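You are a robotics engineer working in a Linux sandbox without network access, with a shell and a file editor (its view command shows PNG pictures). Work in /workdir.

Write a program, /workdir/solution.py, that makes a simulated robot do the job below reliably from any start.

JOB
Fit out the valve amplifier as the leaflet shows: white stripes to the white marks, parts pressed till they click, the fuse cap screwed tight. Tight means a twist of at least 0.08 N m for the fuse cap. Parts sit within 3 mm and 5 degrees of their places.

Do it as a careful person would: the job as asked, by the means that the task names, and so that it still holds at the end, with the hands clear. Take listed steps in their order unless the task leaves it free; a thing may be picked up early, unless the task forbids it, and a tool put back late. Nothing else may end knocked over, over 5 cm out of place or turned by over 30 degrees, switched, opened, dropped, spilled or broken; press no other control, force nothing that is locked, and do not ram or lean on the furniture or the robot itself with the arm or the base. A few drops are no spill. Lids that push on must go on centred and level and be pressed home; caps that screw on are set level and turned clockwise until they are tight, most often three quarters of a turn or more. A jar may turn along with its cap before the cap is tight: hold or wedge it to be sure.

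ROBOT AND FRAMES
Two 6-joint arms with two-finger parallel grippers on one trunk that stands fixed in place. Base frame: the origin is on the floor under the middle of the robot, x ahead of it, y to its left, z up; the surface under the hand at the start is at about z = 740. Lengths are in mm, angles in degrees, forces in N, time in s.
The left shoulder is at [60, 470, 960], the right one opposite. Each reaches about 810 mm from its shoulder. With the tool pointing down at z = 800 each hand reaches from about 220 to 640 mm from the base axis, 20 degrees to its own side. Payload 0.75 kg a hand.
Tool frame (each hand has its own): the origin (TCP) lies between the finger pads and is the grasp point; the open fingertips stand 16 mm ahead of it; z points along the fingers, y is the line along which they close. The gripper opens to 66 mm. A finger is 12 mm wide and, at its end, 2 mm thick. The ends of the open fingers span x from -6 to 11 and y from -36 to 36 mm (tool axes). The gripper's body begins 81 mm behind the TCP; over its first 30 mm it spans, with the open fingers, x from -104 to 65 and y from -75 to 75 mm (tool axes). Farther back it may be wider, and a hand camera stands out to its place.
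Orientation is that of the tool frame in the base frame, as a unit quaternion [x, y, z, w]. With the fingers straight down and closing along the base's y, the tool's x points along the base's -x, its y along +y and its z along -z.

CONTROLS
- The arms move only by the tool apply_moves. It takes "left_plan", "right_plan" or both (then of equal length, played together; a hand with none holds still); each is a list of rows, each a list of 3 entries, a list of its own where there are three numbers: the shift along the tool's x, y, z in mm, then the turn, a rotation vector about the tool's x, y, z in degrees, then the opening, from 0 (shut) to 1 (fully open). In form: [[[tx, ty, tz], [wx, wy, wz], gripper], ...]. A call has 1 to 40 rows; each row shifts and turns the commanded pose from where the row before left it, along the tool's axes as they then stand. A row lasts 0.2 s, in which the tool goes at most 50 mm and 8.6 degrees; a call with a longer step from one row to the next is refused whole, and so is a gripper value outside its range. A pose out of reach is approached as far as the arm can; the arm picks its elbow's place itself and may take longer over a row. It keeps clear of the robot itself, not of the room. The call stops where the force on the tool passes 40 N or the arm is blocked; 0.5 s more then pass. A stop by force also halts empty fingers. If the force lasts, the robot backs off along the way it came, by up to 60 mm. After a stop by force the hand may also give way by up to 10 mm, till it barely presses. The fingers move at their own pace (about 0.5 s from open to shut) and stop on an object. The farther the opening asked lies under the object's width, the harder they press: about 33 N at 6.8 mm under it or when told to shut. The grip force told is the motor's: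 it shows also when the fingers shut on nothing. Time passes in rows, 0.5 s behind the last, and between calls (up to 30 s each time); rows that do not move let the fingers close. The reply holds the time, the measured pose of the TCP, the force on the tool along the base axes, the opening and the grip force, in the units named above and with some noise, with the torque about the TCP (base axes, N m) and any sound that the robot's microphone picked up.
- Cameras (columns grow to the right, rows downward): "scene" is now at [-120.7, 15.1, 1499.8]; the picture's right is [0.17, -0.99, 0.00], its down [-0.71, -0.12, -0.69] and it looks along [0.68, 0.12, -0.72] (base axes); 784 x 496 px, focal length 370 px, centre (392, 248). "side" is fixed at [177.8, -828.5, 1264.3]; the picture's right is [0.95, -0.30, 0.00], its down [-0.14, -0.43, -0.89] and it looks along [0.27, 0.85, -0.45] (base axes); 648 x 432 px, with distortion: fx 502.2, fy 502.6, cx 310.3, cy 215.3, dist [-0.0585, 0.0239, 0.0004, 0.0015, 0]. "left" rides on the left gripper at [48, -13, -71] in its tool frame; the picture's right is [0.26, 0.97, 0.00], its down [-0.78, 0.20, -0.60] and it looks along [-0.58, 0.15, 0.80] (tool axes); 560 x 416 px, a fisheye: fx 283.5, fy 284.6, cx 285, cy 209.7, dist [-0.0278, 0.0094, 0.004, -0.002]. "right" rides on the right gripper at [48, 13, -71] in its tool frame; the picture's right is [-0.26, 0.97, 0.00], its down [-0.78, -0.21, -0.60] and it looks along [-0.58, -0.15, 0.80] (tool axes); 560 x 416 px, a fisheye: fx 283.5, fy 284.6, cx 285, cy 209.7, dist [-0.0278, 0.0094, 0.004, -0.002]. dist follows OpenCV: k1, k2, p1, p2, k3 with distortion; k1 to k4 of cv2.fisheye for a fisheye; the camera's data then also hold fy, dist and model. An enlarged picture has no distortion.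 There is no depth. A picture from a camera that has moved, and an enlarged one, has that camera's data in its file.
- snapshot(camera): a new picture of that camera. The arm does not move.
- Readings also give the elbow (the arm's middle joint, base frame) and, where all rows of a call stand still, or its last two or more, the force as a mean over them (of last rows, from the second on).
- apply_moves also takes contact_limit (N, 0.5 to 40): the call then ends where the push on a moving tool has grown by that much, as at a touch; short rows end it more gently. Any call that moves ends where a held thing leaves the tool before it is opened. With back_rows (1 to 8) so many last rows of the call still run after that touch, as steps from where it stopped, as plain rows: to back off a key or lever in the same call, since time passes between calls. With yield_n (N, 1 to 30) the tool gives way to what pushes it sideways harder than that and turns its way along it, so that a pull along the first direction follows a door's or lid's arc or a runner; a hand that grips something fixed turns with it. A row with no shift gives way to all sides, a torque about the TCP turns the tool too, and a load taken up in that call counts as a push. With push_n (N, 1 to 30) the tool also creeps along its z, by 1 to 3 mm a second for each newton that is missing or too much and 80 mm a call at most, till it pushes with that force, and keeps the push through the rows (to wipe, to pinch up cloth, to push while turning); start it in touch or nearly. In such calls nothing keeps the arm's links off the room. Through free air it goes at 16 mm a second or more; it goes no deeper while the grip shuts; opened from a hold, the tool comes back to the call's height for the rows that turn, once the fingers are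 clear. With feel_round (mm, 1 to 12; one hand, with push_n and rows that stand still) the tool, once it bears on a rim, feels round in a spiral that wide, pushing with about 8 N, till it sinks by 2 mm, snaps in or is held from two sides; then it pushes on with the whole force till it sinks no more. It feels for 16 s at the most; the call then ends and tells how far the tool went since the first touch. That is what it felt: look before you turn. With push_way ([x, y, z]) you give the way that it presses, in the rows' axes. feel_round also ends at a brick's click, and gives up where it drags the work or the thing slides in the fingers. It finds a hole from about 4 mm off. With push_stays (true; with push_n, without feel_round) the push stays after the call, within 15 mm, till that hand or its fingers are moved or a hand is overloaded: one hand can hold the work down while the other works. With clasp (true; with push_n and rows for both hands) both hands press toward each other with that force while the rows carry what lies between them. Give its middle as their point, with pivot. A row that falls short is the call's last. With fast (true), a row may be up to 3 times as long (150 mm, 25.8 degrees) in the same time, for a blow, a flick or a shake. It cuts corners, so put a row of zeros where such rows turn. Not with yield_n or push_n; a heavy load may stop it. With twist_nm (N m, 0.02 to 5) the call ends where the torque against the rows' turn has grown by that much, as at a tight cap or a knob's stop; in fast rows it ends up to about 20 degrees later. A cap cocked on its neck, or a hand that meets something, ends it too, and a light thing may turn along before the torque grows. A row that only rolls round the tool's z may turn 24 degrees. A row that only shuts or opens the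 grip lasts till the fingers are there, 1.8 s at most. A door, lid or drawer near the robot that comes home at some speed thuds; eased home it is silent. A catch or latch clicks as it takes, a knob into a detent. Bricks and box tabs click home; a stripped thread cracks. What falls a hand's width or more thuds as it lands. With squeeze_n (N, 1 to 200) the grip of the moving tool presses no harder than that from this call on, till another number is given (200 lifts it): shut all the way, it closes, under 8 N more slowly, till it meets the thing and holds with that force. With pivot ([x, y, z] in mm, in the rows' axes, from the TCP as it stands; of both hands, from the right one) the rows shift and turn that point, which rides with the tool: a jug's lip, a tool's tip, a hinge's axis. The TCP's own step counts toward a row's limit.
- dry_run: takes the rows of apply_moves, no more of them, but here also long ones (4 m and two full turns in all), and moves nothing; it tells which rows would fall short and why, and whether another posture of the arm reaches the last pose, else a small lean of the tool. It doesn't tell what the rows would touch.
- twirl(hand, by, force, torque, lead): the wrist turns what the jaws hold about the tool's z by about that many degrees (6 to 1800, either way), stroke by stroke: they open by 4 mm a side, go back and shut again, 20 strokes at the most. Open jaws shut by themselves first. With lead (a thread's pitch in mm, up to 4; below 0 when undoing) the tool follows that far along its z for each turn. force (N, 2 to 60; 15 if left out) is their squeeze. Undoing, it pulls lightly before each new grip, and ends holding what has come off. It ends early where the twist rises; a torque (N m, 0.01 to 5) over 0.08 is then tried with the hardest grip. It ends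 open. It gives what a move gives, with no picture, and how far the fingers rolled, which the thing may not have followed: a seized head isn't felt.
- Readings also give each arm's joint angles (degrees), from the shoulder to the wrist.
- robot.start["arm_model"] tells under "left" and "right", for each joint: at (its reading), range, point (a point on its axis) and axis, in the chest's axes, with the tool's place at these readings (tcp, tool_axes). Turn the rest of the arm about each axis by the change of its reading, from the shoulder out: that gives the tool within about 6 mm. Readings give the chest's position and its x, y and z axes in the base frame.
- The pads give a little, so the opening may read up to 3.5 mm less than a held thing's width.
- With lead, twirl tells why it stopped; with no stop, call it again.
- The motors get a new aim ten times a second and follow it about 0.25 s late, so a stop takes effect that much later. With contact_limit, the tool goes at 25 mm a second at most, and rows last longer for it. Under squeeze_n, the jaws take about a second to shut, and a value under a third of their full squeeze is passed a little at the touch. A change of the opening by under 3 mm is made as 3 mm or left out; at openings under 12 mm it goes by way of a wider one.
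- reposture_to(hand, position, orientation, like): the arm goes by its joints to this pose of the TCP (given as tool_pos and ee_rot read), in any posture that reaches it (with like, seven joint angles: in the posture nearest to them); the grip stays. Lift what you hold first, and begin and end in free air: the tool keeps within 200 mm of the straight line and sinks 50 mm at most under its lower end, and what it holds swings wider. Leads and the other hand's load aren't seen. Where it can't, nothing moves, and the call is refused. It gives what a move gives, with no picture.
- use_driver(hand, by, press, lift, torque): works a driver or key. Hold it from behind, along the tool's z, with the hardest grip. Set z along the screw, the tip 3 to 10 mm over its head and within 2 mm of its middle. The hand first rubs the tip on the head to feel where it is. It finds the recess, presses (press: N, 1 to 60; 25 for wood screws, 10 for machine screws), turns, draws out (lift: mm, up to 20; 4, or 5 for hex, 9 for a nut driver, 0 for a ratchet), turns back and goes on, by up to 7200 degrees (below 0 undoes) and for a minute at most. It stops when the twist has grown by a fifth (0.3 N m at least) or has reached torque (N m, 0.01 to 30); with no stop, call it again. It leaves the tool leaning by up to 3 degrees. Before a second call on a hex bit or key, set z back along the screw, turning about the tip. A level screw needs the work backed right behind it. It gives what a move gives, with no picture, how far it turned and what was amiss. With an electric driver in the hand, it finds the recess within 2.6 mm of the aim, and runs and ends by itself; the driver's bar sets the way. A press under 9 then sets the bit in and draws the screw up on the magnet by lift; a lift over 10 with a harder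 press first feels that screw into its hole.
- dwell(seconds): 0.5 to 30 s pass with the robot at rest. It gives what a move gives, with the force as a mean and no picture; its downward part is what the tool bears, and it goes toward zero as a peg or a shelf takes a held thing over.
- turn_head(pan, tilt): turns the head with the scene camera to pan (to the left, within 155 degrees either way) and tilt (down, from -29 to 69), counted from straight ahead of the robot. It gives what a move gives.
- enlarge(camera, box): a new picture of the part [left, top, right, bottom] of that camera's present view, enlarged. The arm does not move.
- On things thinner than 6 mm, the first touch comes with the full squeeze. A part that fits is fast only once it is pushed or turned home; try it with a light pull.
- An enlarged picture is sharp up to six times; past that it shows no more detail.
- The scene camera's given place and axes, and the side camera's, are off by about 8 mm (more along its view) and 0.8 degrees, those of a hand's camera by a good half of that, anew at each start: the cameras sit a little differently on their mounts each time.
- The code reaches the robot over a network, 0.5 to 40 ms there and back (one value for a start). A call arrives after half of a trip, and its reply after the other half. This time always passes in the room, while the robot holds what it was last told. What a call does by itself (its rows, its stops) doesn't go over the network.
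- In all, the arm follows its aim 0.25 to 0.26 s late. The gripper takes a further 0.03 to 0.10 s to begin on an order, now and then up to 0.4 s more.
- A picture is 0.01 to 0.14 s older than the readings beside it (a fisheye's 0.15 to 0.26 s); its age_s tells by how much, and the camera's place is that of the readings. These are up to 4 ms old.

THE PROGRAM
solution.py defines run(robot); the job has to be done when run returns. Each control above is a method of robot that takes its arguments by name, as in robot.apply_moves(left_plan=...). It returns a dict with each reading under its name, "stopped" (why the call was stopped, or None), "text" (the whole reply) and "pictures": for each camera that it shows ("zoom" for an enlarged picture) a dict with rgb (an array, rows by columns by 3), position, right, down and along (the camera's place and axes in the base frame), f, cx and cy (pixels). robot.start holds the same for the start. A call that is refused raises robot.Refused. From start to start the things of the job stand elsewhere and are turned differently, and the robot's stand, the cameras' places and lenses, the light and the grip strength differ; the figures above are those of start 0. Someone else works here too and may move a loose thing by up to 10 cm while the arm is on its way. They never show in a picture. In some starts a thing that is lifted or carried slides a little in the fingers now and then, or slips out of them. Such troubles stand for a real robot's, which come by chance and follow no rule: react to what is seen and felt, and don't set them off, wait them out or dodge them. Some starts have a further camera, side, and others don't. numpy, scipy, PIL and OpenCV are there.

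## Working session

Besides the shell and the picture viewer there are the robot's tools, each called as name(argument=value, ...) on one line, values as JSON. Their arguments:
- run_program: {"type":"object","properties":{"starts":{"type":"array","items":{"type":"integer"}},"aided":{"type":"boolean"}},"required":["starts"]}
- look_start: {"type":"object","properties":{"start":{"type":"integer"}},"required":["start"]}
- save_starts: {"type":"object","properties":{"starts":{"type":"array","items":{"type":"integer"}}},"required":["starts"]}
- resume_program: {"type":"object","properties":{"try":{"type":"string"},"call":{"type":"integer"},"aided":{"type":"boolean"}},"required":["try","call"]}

Start 0 reads:
time: 0.0
left_tool_pos: [342.8, 239.1, 1087.8]
left_ee_rot: [0.001, 1.0, 0.004, -0.005]
left_wrist_force: [0.4, 0.0, 0.1]
left_wrist_torque: [0.0, -0.01, 0.01]
left_gripper_width: 66.0
left_grasp_force: 0.0
left_joint angles: [39.2, 1.9, 0.0, 82.5, 0.0, 96.4, 39.0]
left_elbow: [113.9, 426.0, 1257.9]
right_tool_pos: [339.9, -94.5, 1010.8]
right_ee_rot: [-0.002, 1.0, -0.007, -0.004]
right_wrist_force: [0.4, 0.7, -0.2]
right_wrist_torque: [-0.05, 0.02, 0.0]
right_gripper_width: 66.0
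right_grasp_force: 0.1
right_joint angles: [53.4, 22.9, 0.0, 67.7, -0.1, 90.3, 53.1]
right_elbow: [162.0, -331.7, 1212.9]
chest position: [0.0, -0.1, 960.0]
chest axes: [[1.0, 0.0, 0.0], [0.0, 1.0, 0.0], [0.0, 0.0, 1.0]]
head pan, tilt: [9.9, 46.2]
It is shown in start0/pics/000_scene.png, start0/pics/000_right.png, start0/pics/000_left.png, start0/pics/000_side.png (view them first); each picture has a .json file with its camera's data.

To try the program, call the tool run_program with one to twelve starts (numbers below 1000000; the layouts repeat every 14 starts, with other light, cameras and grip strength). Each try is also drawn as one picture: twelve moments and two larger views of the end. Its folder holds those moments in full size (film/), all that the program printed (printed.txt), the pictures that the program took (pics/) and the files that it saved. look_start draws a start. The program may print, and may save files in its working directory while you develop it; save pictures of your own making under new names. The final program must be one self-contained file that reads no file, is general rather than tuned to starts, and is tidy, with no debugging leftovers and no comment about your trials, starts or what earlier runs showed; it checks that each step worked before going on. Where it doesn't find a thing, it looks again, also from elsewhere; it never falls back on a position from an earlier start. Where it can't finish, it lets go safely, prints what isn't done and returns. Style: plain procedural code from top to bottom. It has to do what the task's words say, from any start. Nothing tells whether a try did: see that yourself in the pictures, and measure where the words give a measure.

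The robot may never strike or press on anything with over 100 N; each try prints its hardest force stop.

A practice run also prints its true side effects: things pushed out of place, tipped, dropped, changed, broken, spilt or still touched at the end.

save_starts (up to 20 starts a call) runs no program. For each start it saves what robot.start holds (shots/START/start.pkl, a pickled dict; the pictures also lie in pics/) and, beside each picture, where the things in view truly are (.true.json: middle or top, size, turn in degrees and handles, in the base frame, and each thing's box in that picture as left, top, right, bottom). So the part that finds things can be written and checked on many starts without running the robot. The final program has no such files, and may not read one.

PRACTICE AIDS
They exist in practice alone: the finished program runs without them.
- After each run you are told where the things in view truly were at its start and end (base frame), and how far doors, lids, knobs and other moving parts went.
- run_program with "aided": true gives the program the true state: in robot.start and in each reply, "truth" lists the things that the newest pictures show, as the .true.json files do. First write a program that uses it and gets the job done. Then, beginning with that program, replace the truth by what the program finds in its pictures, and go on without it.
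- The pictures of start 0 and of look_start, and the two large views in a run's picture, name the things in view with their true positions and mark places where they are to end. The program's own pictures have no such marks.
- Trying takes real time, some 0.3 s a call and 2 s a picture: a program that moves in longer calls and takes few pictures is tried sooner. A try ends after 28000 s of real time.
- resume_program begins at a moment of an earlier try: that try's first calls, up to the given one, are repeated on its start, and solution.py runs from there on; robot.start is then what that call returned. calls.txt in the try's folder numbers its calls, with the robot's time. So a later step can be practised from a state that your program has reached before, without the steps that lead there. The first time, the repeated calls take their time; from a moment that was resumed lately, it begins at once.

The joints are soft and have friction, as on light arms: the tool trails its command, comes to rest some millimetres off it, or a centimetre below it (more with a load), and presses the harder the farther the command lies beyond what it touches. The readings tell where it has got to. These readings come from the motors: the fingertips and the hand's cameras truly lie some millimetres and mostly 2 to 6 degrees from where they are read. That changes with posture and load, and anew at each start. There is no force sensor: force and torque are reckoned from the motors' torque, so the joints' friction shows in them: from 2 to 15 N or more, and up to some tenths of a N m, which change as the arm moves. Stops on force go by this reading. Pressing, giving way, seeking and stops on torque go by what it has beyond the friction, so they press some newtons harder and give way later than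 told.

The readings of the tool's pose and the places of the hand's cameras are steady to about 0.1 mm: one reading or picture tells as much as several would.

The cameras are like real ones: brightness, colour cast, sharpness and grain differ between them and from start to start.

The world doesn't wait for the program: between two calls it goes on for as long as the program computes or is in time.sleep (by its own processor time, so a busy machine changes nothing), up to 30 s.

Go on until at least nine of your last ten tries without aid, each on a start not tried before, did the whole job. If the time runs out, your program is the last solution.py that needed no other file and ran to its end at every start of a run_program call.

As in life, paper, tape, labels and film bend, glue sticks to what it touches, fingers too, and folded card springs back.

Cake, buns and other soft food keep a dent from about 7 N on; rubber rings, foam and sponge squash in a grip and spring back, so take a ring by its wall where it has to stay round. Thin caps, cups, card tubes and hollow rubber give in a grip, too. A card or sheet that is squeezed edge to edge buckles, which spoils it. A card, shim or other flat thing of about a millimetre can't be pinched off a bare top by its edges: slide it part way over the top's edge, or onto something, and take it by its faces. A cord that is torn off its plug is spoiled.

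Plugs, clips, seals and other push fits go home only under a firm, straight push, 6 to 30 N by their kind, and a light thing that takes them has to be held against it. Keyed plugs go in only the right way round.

```bash
cd /workdir; ls -laR . | head -100; nproc; free -g; python3 -c "import cv2, numpy, scipy; print(cv2.__version__, numpy.__version__, scipy.__version__)"
```

```text
.:
total 16
drwxr-xr-x  4 agent agent 4096 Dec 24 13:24 .
drwxr-xr-x 22 root  root  4096 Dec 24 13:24 ..
drwxr-xr-x  2 agent agent 4096 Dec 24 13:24 pics
drwxr-xr-x  3 agent agent 4096 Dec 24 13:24 start0

./pics:
total 8
drwxr-xr-x 2 agent agent 4096 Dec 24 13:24 .
drwxr-xr-x 4 agent agent 4096 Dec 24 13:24 ..

./start0:
total 12
drwxr-xr-x 3 agent agent 4096 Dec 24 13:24 .
drwxr-xr-x 4 agent agent 4096 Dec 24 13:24 ..
drwxr-xr-x 2 agent agent 4096 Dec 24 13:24 pics

./start0/pics:
total 1516
drwxr-xr-x 2 agent agent   4096 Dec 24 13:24 .
drwxr-xr-x 3 agent agent   4096 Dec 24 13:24 ..
-rw-r--r-- 1 agent agent    270 Jan  1  1970 000_left.json
-rw-r--r-- 1 agent agent 302712 Jan  1  1970 000_left.png
-rw-r--r-- 1 agent agent    271 Jan  1  1970 000_right.json
-rw-r--r-- 1 agent agent 336407 Jan  1  1970 000_right.png
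-rw-r--r-- 1 agent agent    195 Jan  1  1970 000_scene.json
-rw-r--r-- 1 agent agent 467379 Jan  1  1970 000_scene.png
-rw-r--r-- 1 agent agent    275 Jan  1  1970 000_side.json
-rw-r--r-- 1 agent agent 413635 Jan  1  1970 000_side.png
2
               total        used        free      shared  buff/cache   available
Mem:               3           0           3           0           0           3
Swap:              0           0           0
4.12.0 2.3.5 1.16.1
```

View /workdir/start0/pics/000_scene.png

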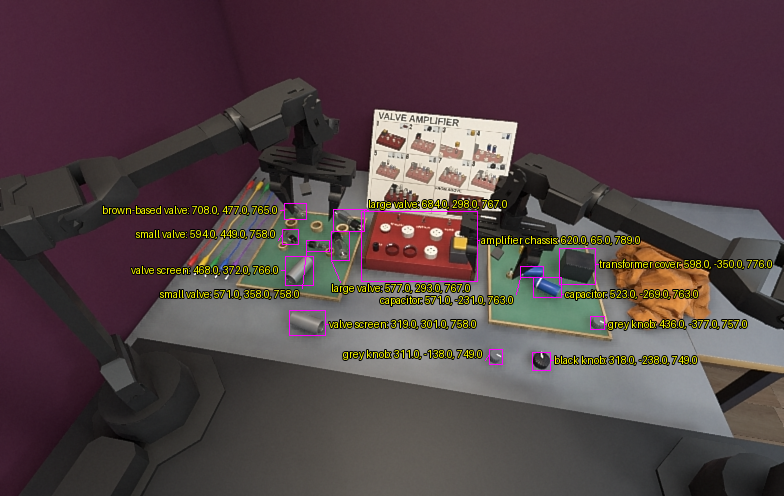

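View /workdir/start0/pics/000_right.png

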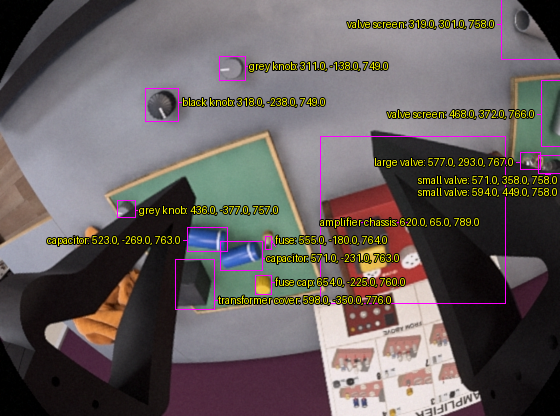

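View /workdir/start0/pics/000_left.png

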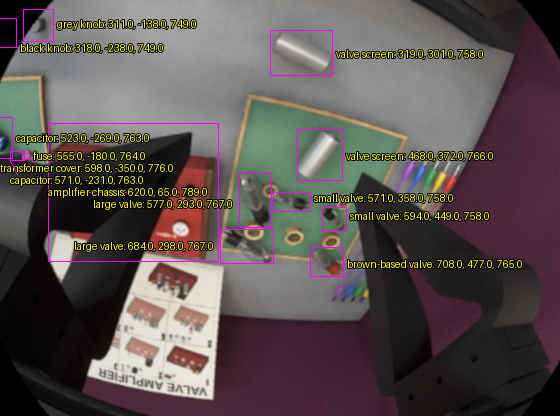

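View /workdir/start0/pics/000_side.png

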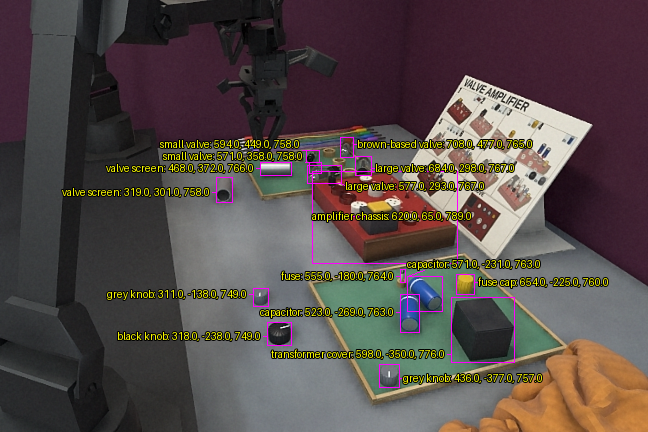

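save_starts(starts=[0,1,2,3,4,5,6,7,8,9,10,11,12,13])

```text
shots/0: start.pkl, pics/000_scene.true.json, pics/000_right.true.json, pics/000_left.true.json, pics/000_side.true.json
shots/1: start.pkl, pics/000_scene.true.json, pics/000_right.true.json, pics/000_left.true.json, pics/000_side.true.json
shots/2: start.pkl, pics/000_scene.true.json, pics/000_right.true.json, pics/000_left.true.json, pics/000_side.true.json
shots/3: start.pkl, pics/000_scene.true.json, pics/000_right.true.json, pics/000_left.true.json, pics/000_side.true.json
shots/4: start.pkl, pics/000_scene.true.json, pics/000_right.true.json, pics/000_left.true.json, pics/000_side.true.json
shots/5: start.pkl, pics/000_scene.true.json, pics/000_right.true.json, pics/000_left.true.json, pics/000_side.true.json
shots/6: start.pkl, pics/000_scene.true.json, pics/000_right.true.json, pics/000_left.true.json, pics/000_side.true.json
shots/7: start.pkl, pics/000_scene.true.json, pics/000_right.true.json, pics/000_left.true.json, pics/000_side.true.json
shots/8: start.pkl, pics/000_scene.true.json, pics/000_right.true.json, pics/000_left.true.json, pics/000_side.true.json
shots/9: start.pkl, pics/000_scene.true.json, pics/000_right.true.json, pics/000_left.true.json, pics/000_side.true.json
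shots/10: start.pkl, pics/000_scene.true.json, pics/000_right.true.json, pics/000_left.true.json, pics/000_side.true.json
shots/11: start.pkl, pics/000_scene.true.json, pics/000_right.true.json, pics/000_left.true.json, pics/000_side.true.json
shots/12: start.pkl, pics/000_scene.true.json, pics/000_right.true.json, pics/000_left.true.json, pics/000_side.true.json
shots/13: start.pkl, pics/000_scene.true.json, pics/000_right.true.json, pics/000_left.true.json, pics/000_side.true.json
```

```bash
cd /workdir; cat start0/pics/*.json; ls -R shots | head -40
```

```text
{"position": [294.7, 226.2, 1159.5], "right": [-0.2544, 0.9671, 0.0107], "down": [0.7814, 0.199, 0.5915], "along": [0.5698, 0.1588, -0.8063], "f": 283.5, "cx": 285.0, "cy": 209.7, "fy": 284.6, "dist": [-0.0278, 0.0094, 0.004, -0.002], "model": "fisheye", "age_s": 0.214}{"position": [292.1, -81.1, 1081.6], "right": [0.2519, 0.9677, -0.0145], "down": [0.7804, -0.1942, 0.5944], "along": [0.5724, -0.161, -0.804], "f": 283.5, "cx": 285.0, "cy": 209.7, "fy": 284.6, "dist": [-0.0278, 0.0094, 0.004, -0.002], "model": "fisheye", "age_s": 0.183}{"position": [-120.7, 15.1, 1499.8], "right": [0.1717, -0.9851, 0.0], "down": [-0.7109, -0.1239, -0.6923], "along": [0.682, 0.1189, -0.7216], "f": 369.5, "cx": 392.0, "cy": 248.0, "age_s": 0.085}{"position": [177.8, -828.5, 1264.3], "right": [0.9525, -0.3046, 0.0], "down": [-0.1374, -0.4297, -0.8925], "along": [0.2718, 0.8501, -0.4511], "f": 502.2, "cx": 310.3, "cy": 215.3, "fy": 502.6, "dist": [-0.0585, 0.0239, 0.0004, 0.0015, 0], "model": "radial", "age_s": 0.113}shots:
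0
1
10
11
12
13
2
3
4
5
6
7
8
9

shots/0:
pics
start.pkl

shots/0/pics:
000_left.json
000_left.png
000_left.true.json
000_right.json
000_right.png
000_right.true.json
000_scene.json
000_scene.png
000_scene.true.json
000_side.json
000_side.png
000_side.true.json

shots/1:
pics
start.pkl

shots/1/pics:
000_left.json
```

```bash
cd /workdir; cat shots/0/pics/000_scene.true.json; echo; cat shots/0/pics/000_side.true.json; echo; python3 -c "
import pickle
s=pickle.load(open('shots/0/start.pkl','rb'))
for k,v in s.items():
    if k=='pictures':
        for c,p in v.items(): print(c,{a:(b if a!='rgb' else b.shape) for a,b in p.items()})
    else: print(k,':',v)
"
```

```text
{"time_s": 0.0, "things": [{"name": "amplifier chassis", "centre": [620.0, 65.0, 789.0], "size": [304.0, 200.0, 98.0], "yaw": 91.0, "tilt": 0, "foot_top_z": [740.0, 838.0], "box": [361, 211, 477, 281]}, {"name": "fuse", "centre": [555.0, -180.0, 764.0], "size": [6.0, 6.0, 32.0], "yaw": -90.0, "tilt": 0, "foot_top_z": [748.0, 780.0]}, {"name": "transformer cover", "centre": [598.0, -350.0, 776.0], "size": [58.0, 70.0, 56.0], "yaw": 171.0, "tilt": 0, "foot_top_z": [748.0, 804.0], "box": [559, 248, 595, 284]}, {"name": "large valve", "centre": [577.0, 293.0, 767.0], "size": [42.0, 42.0, 114.0], "yaw": 38.0, "tilt": 84, "foot_top_z": [740.0, 794.0], "box": [331, 231, 349, 260]}, {"name": "large valve", "centre": [684.0, 298.0, 767.0], "size": [42.0, 42.0, 114.0], "yaw": -158.0, "tilt": 84, "foot_top_z": [739.0, 795.0], "box": [333, 209, 364, 231]}, {"name": "brown-based valve", "centre": [708.0, 477.0, 765.0], "size": [30.0, 30.0, 93.0], "yaw": 171.0, "tilt": 97, "foot_top_z": [742.0, 789.0], "box": [284, 203, 306, 219]}, {"name": "small valve", "centre": [571.0, 358.0, 758.0], "size": [21.0, 21.0, 66.0], "yaw":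 -146.0, "tilt": 91, "foot_top_z": [748.0, 769.0], "box": [306, 240, 329, 251]}, {"name": "small valve", "centre": [594.0, 449.0, 758.0], "size": [21.0, 21.0, 66.0], "yaw": -35.0, "tilt": 91, "foot_top_z": [745.0, 772.0], "box": [282, 229, 298, 244]}, {"name": "valve screen", "centre": [468.0, 372.0, 766.0], "size": [36.0, 36.0, 76.0], "yaw": -107.0, "tilt": 90, "foot_top_z": [747.0, 785.0], "box": [285, 256, 313, 285]}, {"name": "valve screen", "centre": [319.0, 301.0, 758.0], "size": [36.0, 36.0, 76.0], "yaw": -102.0, "tilt": 90, "foot_top_z": [740.0, 776.0], "box": [289, 310, 325, 335]}, {"name": "capacitor", "centre": [523.0, -269.0, 763.0], "size": [30.0, 30.0, 60.0], "yaw": -98.0, "tilt": 90, "foot_top_z": [748.0, 778.0], "box": [533, 277, 561, 297]}, {"name": "capacitor", "centre": [571.0, -231.0, 763.0], "size": [30.0, 30.0, 60.0], "yaw": -79.0, "tilt": 90, "foot_top_z": [748.0, 778.0], "box": [520, 266, 543, 277]}, {"name": "grey knob", "centre": [311.0, -138.0, 749.0], "size": [25.0, 25.0, 18.0], "yaw": -17.0, "tilt": 0, "foot_top_z": [740.0, 758.0], "box": [489, 349, 502, 364]}, {"name": "black knob", "centre": [318.0, -238.0, 749.0], "size": [34.0, 34.0, 18.0], "yaw": 93.0, "tilt": 0, "foot_top_z": [740.0, 758.0], "box": [532, 352, 550, 370]}, {"name": "grey knob", "centre": [436.0, -377.0, 757.0], "size": [25.0, 25.0, 18.0], "yaw": -26.0, "tilt": 0, "foot_top_z": [748.0, 766.0], "box": [590, 316, 604, 329]}, {"name": "fuse cap", "centre": [654.0, -225.0, 760.0], "size": [26.0, 26.0, 25.0], "yaw": -150.0, "tilt": 0, "foot_top_z": [748.0, 773.0]}]}
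{"time_s": 0.0, "things": [{"name": "amplifier chassis", "centre": [620.0, 65.0, 789.0], "size": [304.0, 200.0, 98.0], "yaw": 91.0, "tilt": 0, "foot_top_z": [740.0, 838.0], "box": [312, 171, 457, 263]}, {"name": "fuse", "centre": [555.0, -180.0, 764.0], "size": [6.0, 6.0, 32.0], "yaw": -90.0, "tilt": 0, "foot_top_z": [748.0, 780.0], "box": [400, 269, 405, 282]}, {"name": "transformer cover", "centre": [598.0, -350.0, 776.0], "size": [58.0, 70.0, 56.0], "yaw": 171.0, "tilt": 0, "foot_top_z": [748.0, 804.0], "box": [451, 297, 514, 362]}, {"name": "large valve", "centre": [577.0, 293.0, 767.0], "size": [42.0, 42.0, 114.0], "yaw": 38.0, "tilt": 84, "foot_top_z": [740.0, 794.0], "box": [307, 165, 341, 183]}, {"name": "large valve", "centre": [684.0, 298.0, 767.0], "size": [42.0, 42.0, 114.0], "yaw": -158.0, "tilt": 84, "foot_top_z": [739.0, 795.0], "box": [355, 156, 371, 175]}, {"name": "brown-based valve", "centre": [708.0, 477.0, 765.0], "size": [30.0, 30.0, 93.0], "yaw": 171.0, "tilt": 97, "foot_top_z": [742.0, 789.0], "box": [340, 137, 353, 157]}, {"name": "small valve", "centre": [571.0, 358.0, 758.0], "size": [21.0, 21.0, 66.0], "yaw": -146.0, "tilt": 91, "foot_top_z": [748.0, 769.0], "box": [309, 162, 321, 173]}, {"name": "small valve", "centre": [594.0, 449.0, 758.0], "size": [21.0, 21.0, 66.0], "yaw": -35.0, "tilt": 91, "foot_top_z": [745.0, 772.0], "box": [306, 150, 319, 162]}, {"name": "valve screen", "centre": [468.0, 372.0, 766.0], "size": [36.0, 36.0, 76.0], "yaw": -107.0, "tilt": 90, "foot_top_z": [747.0, 785.0], "box": [260, 162, 291, 175]}, {"name": "valve screen", "centre": [319.0, 301.0, 758.0], "size": [36.0, 36.0, 76.0], "yaw": -102.0, "tilt": 90, "foot_top_z": [740.0, 776.0], "box": [216, 177, 232, 202]}, {"name": "capacitor", "centre": [523.0, -269.0, 763.0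], "size": [30.0, 30.0, 60.0], "yaw": -98.0, "tilt": 90, "foot_top_z": [748.0, 778.0], "box": [400, 294, 419, 332]}, {"name": "capacitor", "centre": [571.0, -231.0, 763.0], "size": [30.0, 30.0, 60.0], "yaw": -79.0, "tilt": 90, "foot_top_z": [748.0, 778.0], "box": [407, 276, 442, 311]}, {"name": "grey knob", "centre": [311.0, -138.0, 749.0], "size": [25.0, 25.0, 18.0], "yaw": -17.0, "tilt": 0, "foot_top_z": [740.0, 758.0], "box": [253, 288, 268, 306]}, {"name": "black knob", "centre": [318.0, -238.0, 749.0], "size": [34.0, 34.0, 18.0], "yaw": 93.0, "tilt": 0, "foot_top_z": [740.0, 758.0], "box": [267, 322, 291, 345]}, {"name": "grey knob", "centre": [436.0, -377.0, 757.0], "size": [25.0, 25.0, 18.0], "yaw": -26.0, "tilt": 0, "foot_top_z": [748.0, 766.0], "box": [379, 364, 399, 387]}, {"name": "fuse cap", "centre": [654.0, -225.0, 760.0], "size": [26.0, 26.0, 25.0], "yaw": -150.0, "tilt": 0, "foot_top_z": [748.0, 773.0], "box": [456, 274, 474, 294]}]}
stopped : None
text : time: 0.0
left_tool_pos: [342.8, 239.1, 1087.8]
left_ee_rot: [0.001, 1.0, 0.004, -0.005]
left_wrist_force: [0.4, 0.0, 0.1]
left_wrist_torque: [0.0, -0.01, 0.01]
left_gripper_width: 66.0
left_grasp_force: 0.0
left_joint angles: [39.2, 1.9, 0.0, 82.5, 0.0, 96.4, 39.0]
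left_elbow: [113.9, 426.0, 1257.9]
right_tool_pos: [339.9, -94.5, 1010.8]
right_ee_rot: [-0.002, 1.0, -0.007, -0.004]
right_wrist_force: [0.4, 0.7, -0.2]
right_wrist_torque: [-0.05, 0.02, 0.0]
right_gripper_width: 66.0
right_grasp_force: 0.1
right_joint angles: [53.4, 22.9, 0.0, 67.7, -0.1, 90.3, 53.1]
right_elbow: [162.0, -331.7, 1212.9]
chest position: [0.0, -0.1, 960.0]
chest axes: [[1.0, 0.0, 0.0], [0.0, 1.0, 0.0], [0.0, 0.0, 1.0]]
head pan, tilt: [9.9, 46.2]
time : 0.0
left_tool_pos : [342.8, 239.1, 1087.8]
left_ee_rot : [0.001, 1.0, 0.004, -0.005]
left_wrist_force : [0.4, 0.0, 0.1]
left_wrist_torque : [0.0, -0.01, 0.01]
left_gripper_width : 66.0
left_grasp_force : 0.0
left_joint angles : [39.2, 1.9, 0.0, 82.5, 0.0, 96.4, 39.0]
left_elbow : [113.9, 426.0, 1257.9]
right_tool_pos : [339.9, -94.5, 1010.8]
right_ee_rot : [-0.002, 1.0, -0.007, -0.004]
right_wrist_force : [0.4, 0.7, -0.2]
right_wrist_torque : [-0.05, 0.02, 0.0]
right_gripper_width : 66.0
right_grasp_force : 0.1
right_joint angles : [53.4, 22.9, 0.0, 67.7, -0.1, 90.3, 53.1]
right_elbow : [162.0, -331.7, 1212.9]
chest position : [0.0, -0.1, 960.0]
chest axes : [[1.0, 0.0, 0.0], [0.0, 1.0, 0.0], [0.0, 0.0, 1.0]]
head pan, tilt : [9.9, 46.2]
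scene {'position': array([-120.7,   15.1, 1499.8]), 'right': array([ 0.1717, -0.9851,  0.    ]), 'down': array([-0.7109, -0.1239, -0.6923]), 'along': array([ 0.682 ,  0.1189, -0.7216]), 'f': 369.5, 'cx': 392.0, 'cy': 248.0, 'age_s': 0.085, 'rgb': (496, 784, 3)}
right {'position': array([ 292.1,  -81.1, 1081.6]), 'right': array([ 0.2519,  0.9677, -0.0145]), 'down': array([ 0.7804, -0.1942,  0.5944]), 'along': array([ 0.5724, -0.161 , -0.804 ]), 'f': 283.5, 'cx': 285.0, 'cy': 209.7, 'fy': 284.6, 'dist': array([-0.0278,  0.0094,  0.004 , -0.002 ]), 'model': 'fisheye', 'age_s': 0.183, 'rgb': (416, 560, 3)}
left {'position': array([ 294.7,  226.2, 1159.5]), 'right': array([-0.2544,  0.9671,  0.0107]), 'down': array([0.7814, 0.199 , 0.5915]), 'along': array([ 0.5698,  0.1588, -0.8063]), 'f': 283.5, 'cx': 285.0, 'cy': 209.7, 'fy': 284.6, 'dist': array([-0.0278,  0.0094,  0.004 , -0.002 ]), 'model': 'fisheye', 'age_s': 0.214, 'rgb': (416, 560, 3)}
side {'position': array([ 177.8, -828.5, 1264.3]), 'right': array([ 0.9525, -0.3046,  0.    ]), 'down': array([-0.1374, -0.4297, -0.8925]), 'along': array([ 0.2718,  0.8501, -0.4511]), 'f': 502.2, 'cx': 310.3, 'cy': 215.3, 'fy': 502.6, 'dist': array([-0.0585,  0.0239,  0.0004,  0.0015,  0.    ]), 'model': 'radial', 'age_s': 0.113, 'rgb': (432, 648, 3)}
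arm_model : {'left': {'at': [39.23, 1.86, 0.0, 82.51, -0.01, 96.45, 39.03], 'range': [[-175.0, 175.0], [-104.0, 70.0], [0.0, 0.0], [2.0, 178.0], [-175.0, 175.0], [-105.0, 126.0], [-175.0, 175.0]], 'point': [[60.0, 470.0, -48.0], [60.0, 470.0, 0.0], [60.0, 470.0, 0.0], [113.6, 426.2, 297.9], [267.8, 300.3, 317.6], [344.9, 237.4, 327.4], [343.8, 238.4, 222.6]], 'axis': [[0.0, 0.0, -1.0], [0.6324, 0.7746, 0.0], [0.0, 0.0, 0.0], [0.6324, 0.7746, 0.0], [-0.7709, 0.6294, -0.0982], [0.6324, 0.7746, 0.0002], [0.0108, -0.0091, 0.9999]], 'slides': [False, False, False, False, False, False, False], 'tcp': [342.8, 239.2, 127.7], 'tool_axes': [[-0.9999, 0.0026, 0.0101], [0.0027, 1.0, 0.0091], [-0.01, 0.0091, -0.9999]]}, 'right': {'at': [53.36, 22.88, 0.0, 67.68, -0.08, 90.35, 53.14], 'range': [[-175.0, 175.0], [-104.0, 70.0], [0.0, 0.0], [2.0, 178.0], [-175.0, 175.0], [-105.0, 126.0], [-175.0, 175.0]], 'point': [[60.0, -470.0, -48.1], [60.0, -470.0, 0.0], [60.0, -470.0, 0.0], [162.4, -332.4, 253.2], [281.7, -171.9, 251.3], [341.4, -91.7, 250.3], [340.5, -93.1, 145.6]], 'axis': [[0.0, 0.0, 1.0], [-0.8024, 0.5968, 0.0], [0.0, 0.0, 0.0], [-0.8024, 0.5968, 0.0], [0.5968, 0.8023, -0.0098], [-0.8024, 0.5968, -0.0013], [-0.0084, -0.0135, -0.9999]], 'slides': [False, False, False, False, False, False, False], 'tcp': [339.8, -94.4, 50.6], 'tool_axes': [[-1.0, -0.003, 0.0076], [-0.0031, 0.9999, -0.0135], [-0.0076, -0.0135, -0.9999]]}}
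```

```bash
cd /workdir; cat > solution.py <<'EOF'
import numpy as np, pickle
from PIL import Image
def run(robot):
    r = robot.enlarge(camera="scene", box=[360,100,520,220])
    print(r["text"])
    r = robot.enlarge(camera="scene", box=[365,105,445,165])
    r = robot.enlarge(camera="scene", box=[440,110,520,170])
    r = robot.enlarge(camera="scene", box=[365,150,445,210])
    r = robot.enlarge(camera="scene", box=[435,150,515,210])
    r = robot.enlarge(camera="scene", box=[355,200,485,290])
    r = robot.enlarge(camera="side", box=[410,70,600,260])
    r = robot.enlarge(camera="side", box=[300,160,470,270])
    r = robot.enlarge(camera="left", box=[80,250,240,410])
    r = robot.enlarge(camera="left", box=[210,110,370,290])
    print(r["text"])
    print({k:v for k,v in r["pictures"]["zoom"].items() if k!="rgb"}, r["pictures"]["zoom"]["rgb"].shape)
EOF
```

```text
(no output)
```

run_program(starts=[0], aided=true)

```text
start 0: the program ran to its end; ended at 0 s after 10 calls; force stops 0; side effects: none; picture: runs/002_start0/film.png
truly, at the start (base frame, mm): amplifier chassis middle [620.0, 65.0, 789.0], turned 91.0 degrees; fuse middle [555.0, -180.0, 764.0], turned -90.0 degrees; transformer cover middle [598.0, -350.0, 776.0], turned 171.0 degrees; large valve middle [577.0, 293.0, 767.0], turned 38.0 degrees; large valve middle [684.0, 298.0, 767.0], turned -158.0 degrees; brown-based valve middle [708.0, 477.0, 765.0], turned 171.0 degrees; small valve middle [571.0, 358.0, 758.0], turned -146.0 degrees; small valve middle [594.0, 449.0, 758.0], turned -35.0 degrees; valve screen middle [468.0, 372.0, 766.0], turned -107.0 degrees; valve screen middle [319.0, 301.0, 758.0], turned -102.0 degrees; capacitor middle [523.0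, -269.0, 763.0], turned -98.0 degrees; capacitor middle [571.0, -231.0, 763.0], turned -79.0 degrees; grey knob middle [311.0, -138.0, 749.0], turned -17.0 degrees; black knob middle [318.0, -238.0, 749.0], turned 93.0 degrees; grey knob middle [436.0, -377.0, 757.0], turned -26.0 degrees; fuse cap middle [654.0, -225.0, 760.0], turned -150.0 degrees
truly, at the end (base frame, mm): amplifier chassis middle [620.0, 65.0, 789.0], turned 91.0 degrees; fuse middle [555.0, -180.0, 764.0], turned -90.0 degrees; transformer cover middle [598.0, -350.0, 776.0], turned 171.0 degrees; large valve middle [577.0, 293.0, 767.0], turned 38.0 degrees; large valve middle [684.0, 298.0, 767.0], turned -158.0 degrees; brown-based valve middle [708.0, 477.0, 765.0], turned 171.0 degrees; small valve middle [571.0, 358.0, 758.0], turned -146.0 degrees; small valve middle [594.0, 449.0, 758.0], turned -35.0 degrees; valve screen middle [468.0, 372.0, 766.0], turned -107.0 degrees; valve screen middle [319.0, 301.0, 758.0], turned -102.0 degrees; capacitor middle [523.0, -269.0, 763.0], turned -98.0 degrees; capacitor middle [571.0, -231.0, 763.0], turned -79.0 degrees; grey knob middle [311.0, -138.0, 749.0], turned -17.0 degrees; black knob middle [318.0, -238.0, 749.0], turned 93.0 degrees; grey knob middle [436.0, -377.0, 757.0], turned -26.0 degrees; fuse cap middle [654.0, -225.0, 760.0], turned -150.0 degrees
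4.13 times; it has an f, cx and cy of its own
2.90 times; it has an f, cx and cy of its own
{'position': array([ 294.6,  226.3, 1159.5]), 'right': array([-0.2544,  0.9671,  0.0119]), 'down': array([0.7821, 0.1985, 0.5908]), 'along': array([ 0.5689,  0.1596, -0.8068]), 'f': 822.8, 'cx': 263.1, 'cy': 312.4, 'age_s': 0.203} (560, 560, 3)
```

```bash
cd /workdir; ls -R runs | head -80; cat runs/002_start0/calls.txt
```

```text
runs:
002_start0

runs/002_start0:
calls.txt
film
film.png
pics
printed.txt
solution.py

runs/002_start0/film:
00_0s.png
01_0s.png
02_0s.png
03_0s.png
04_0s.png
05_0s.png
06_0s.png
07_0s.png
08_0s.png
09_0s.png
10_0s.png
11_0s.png

runs/002_start0/pics:
000_left.json
000_left.png
000_right.json
000_right.png
000_scene.json
000_scene.png
000_side.json
000_side.png
001_zoom.json
001_zoom.png
002_zoom.json
002_zoom.png
003_zoom.json
003_zoom.png
004_zoom.json
004_zoom.png
005_zoom.json
005_zoom.png
006_zoom.json
006_zoom.png
007_zoom.json
007_zoom.png
008_zoom.json
008_zoom.png
009_zoom.json
009_zoom.png
010_zoom.json
010_zoom.png
1 0.0 s enlarge
2 0.1 s enlarge
3 0.1 s enlarge
4 0.1 s enlarge
5 0.1 s enlarge
6 0.2 s enlarge
7 0.2 s enlarge
8 0.2 s enlarge
9 0.3 s enlarge
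10 0.3 s enlarge
```

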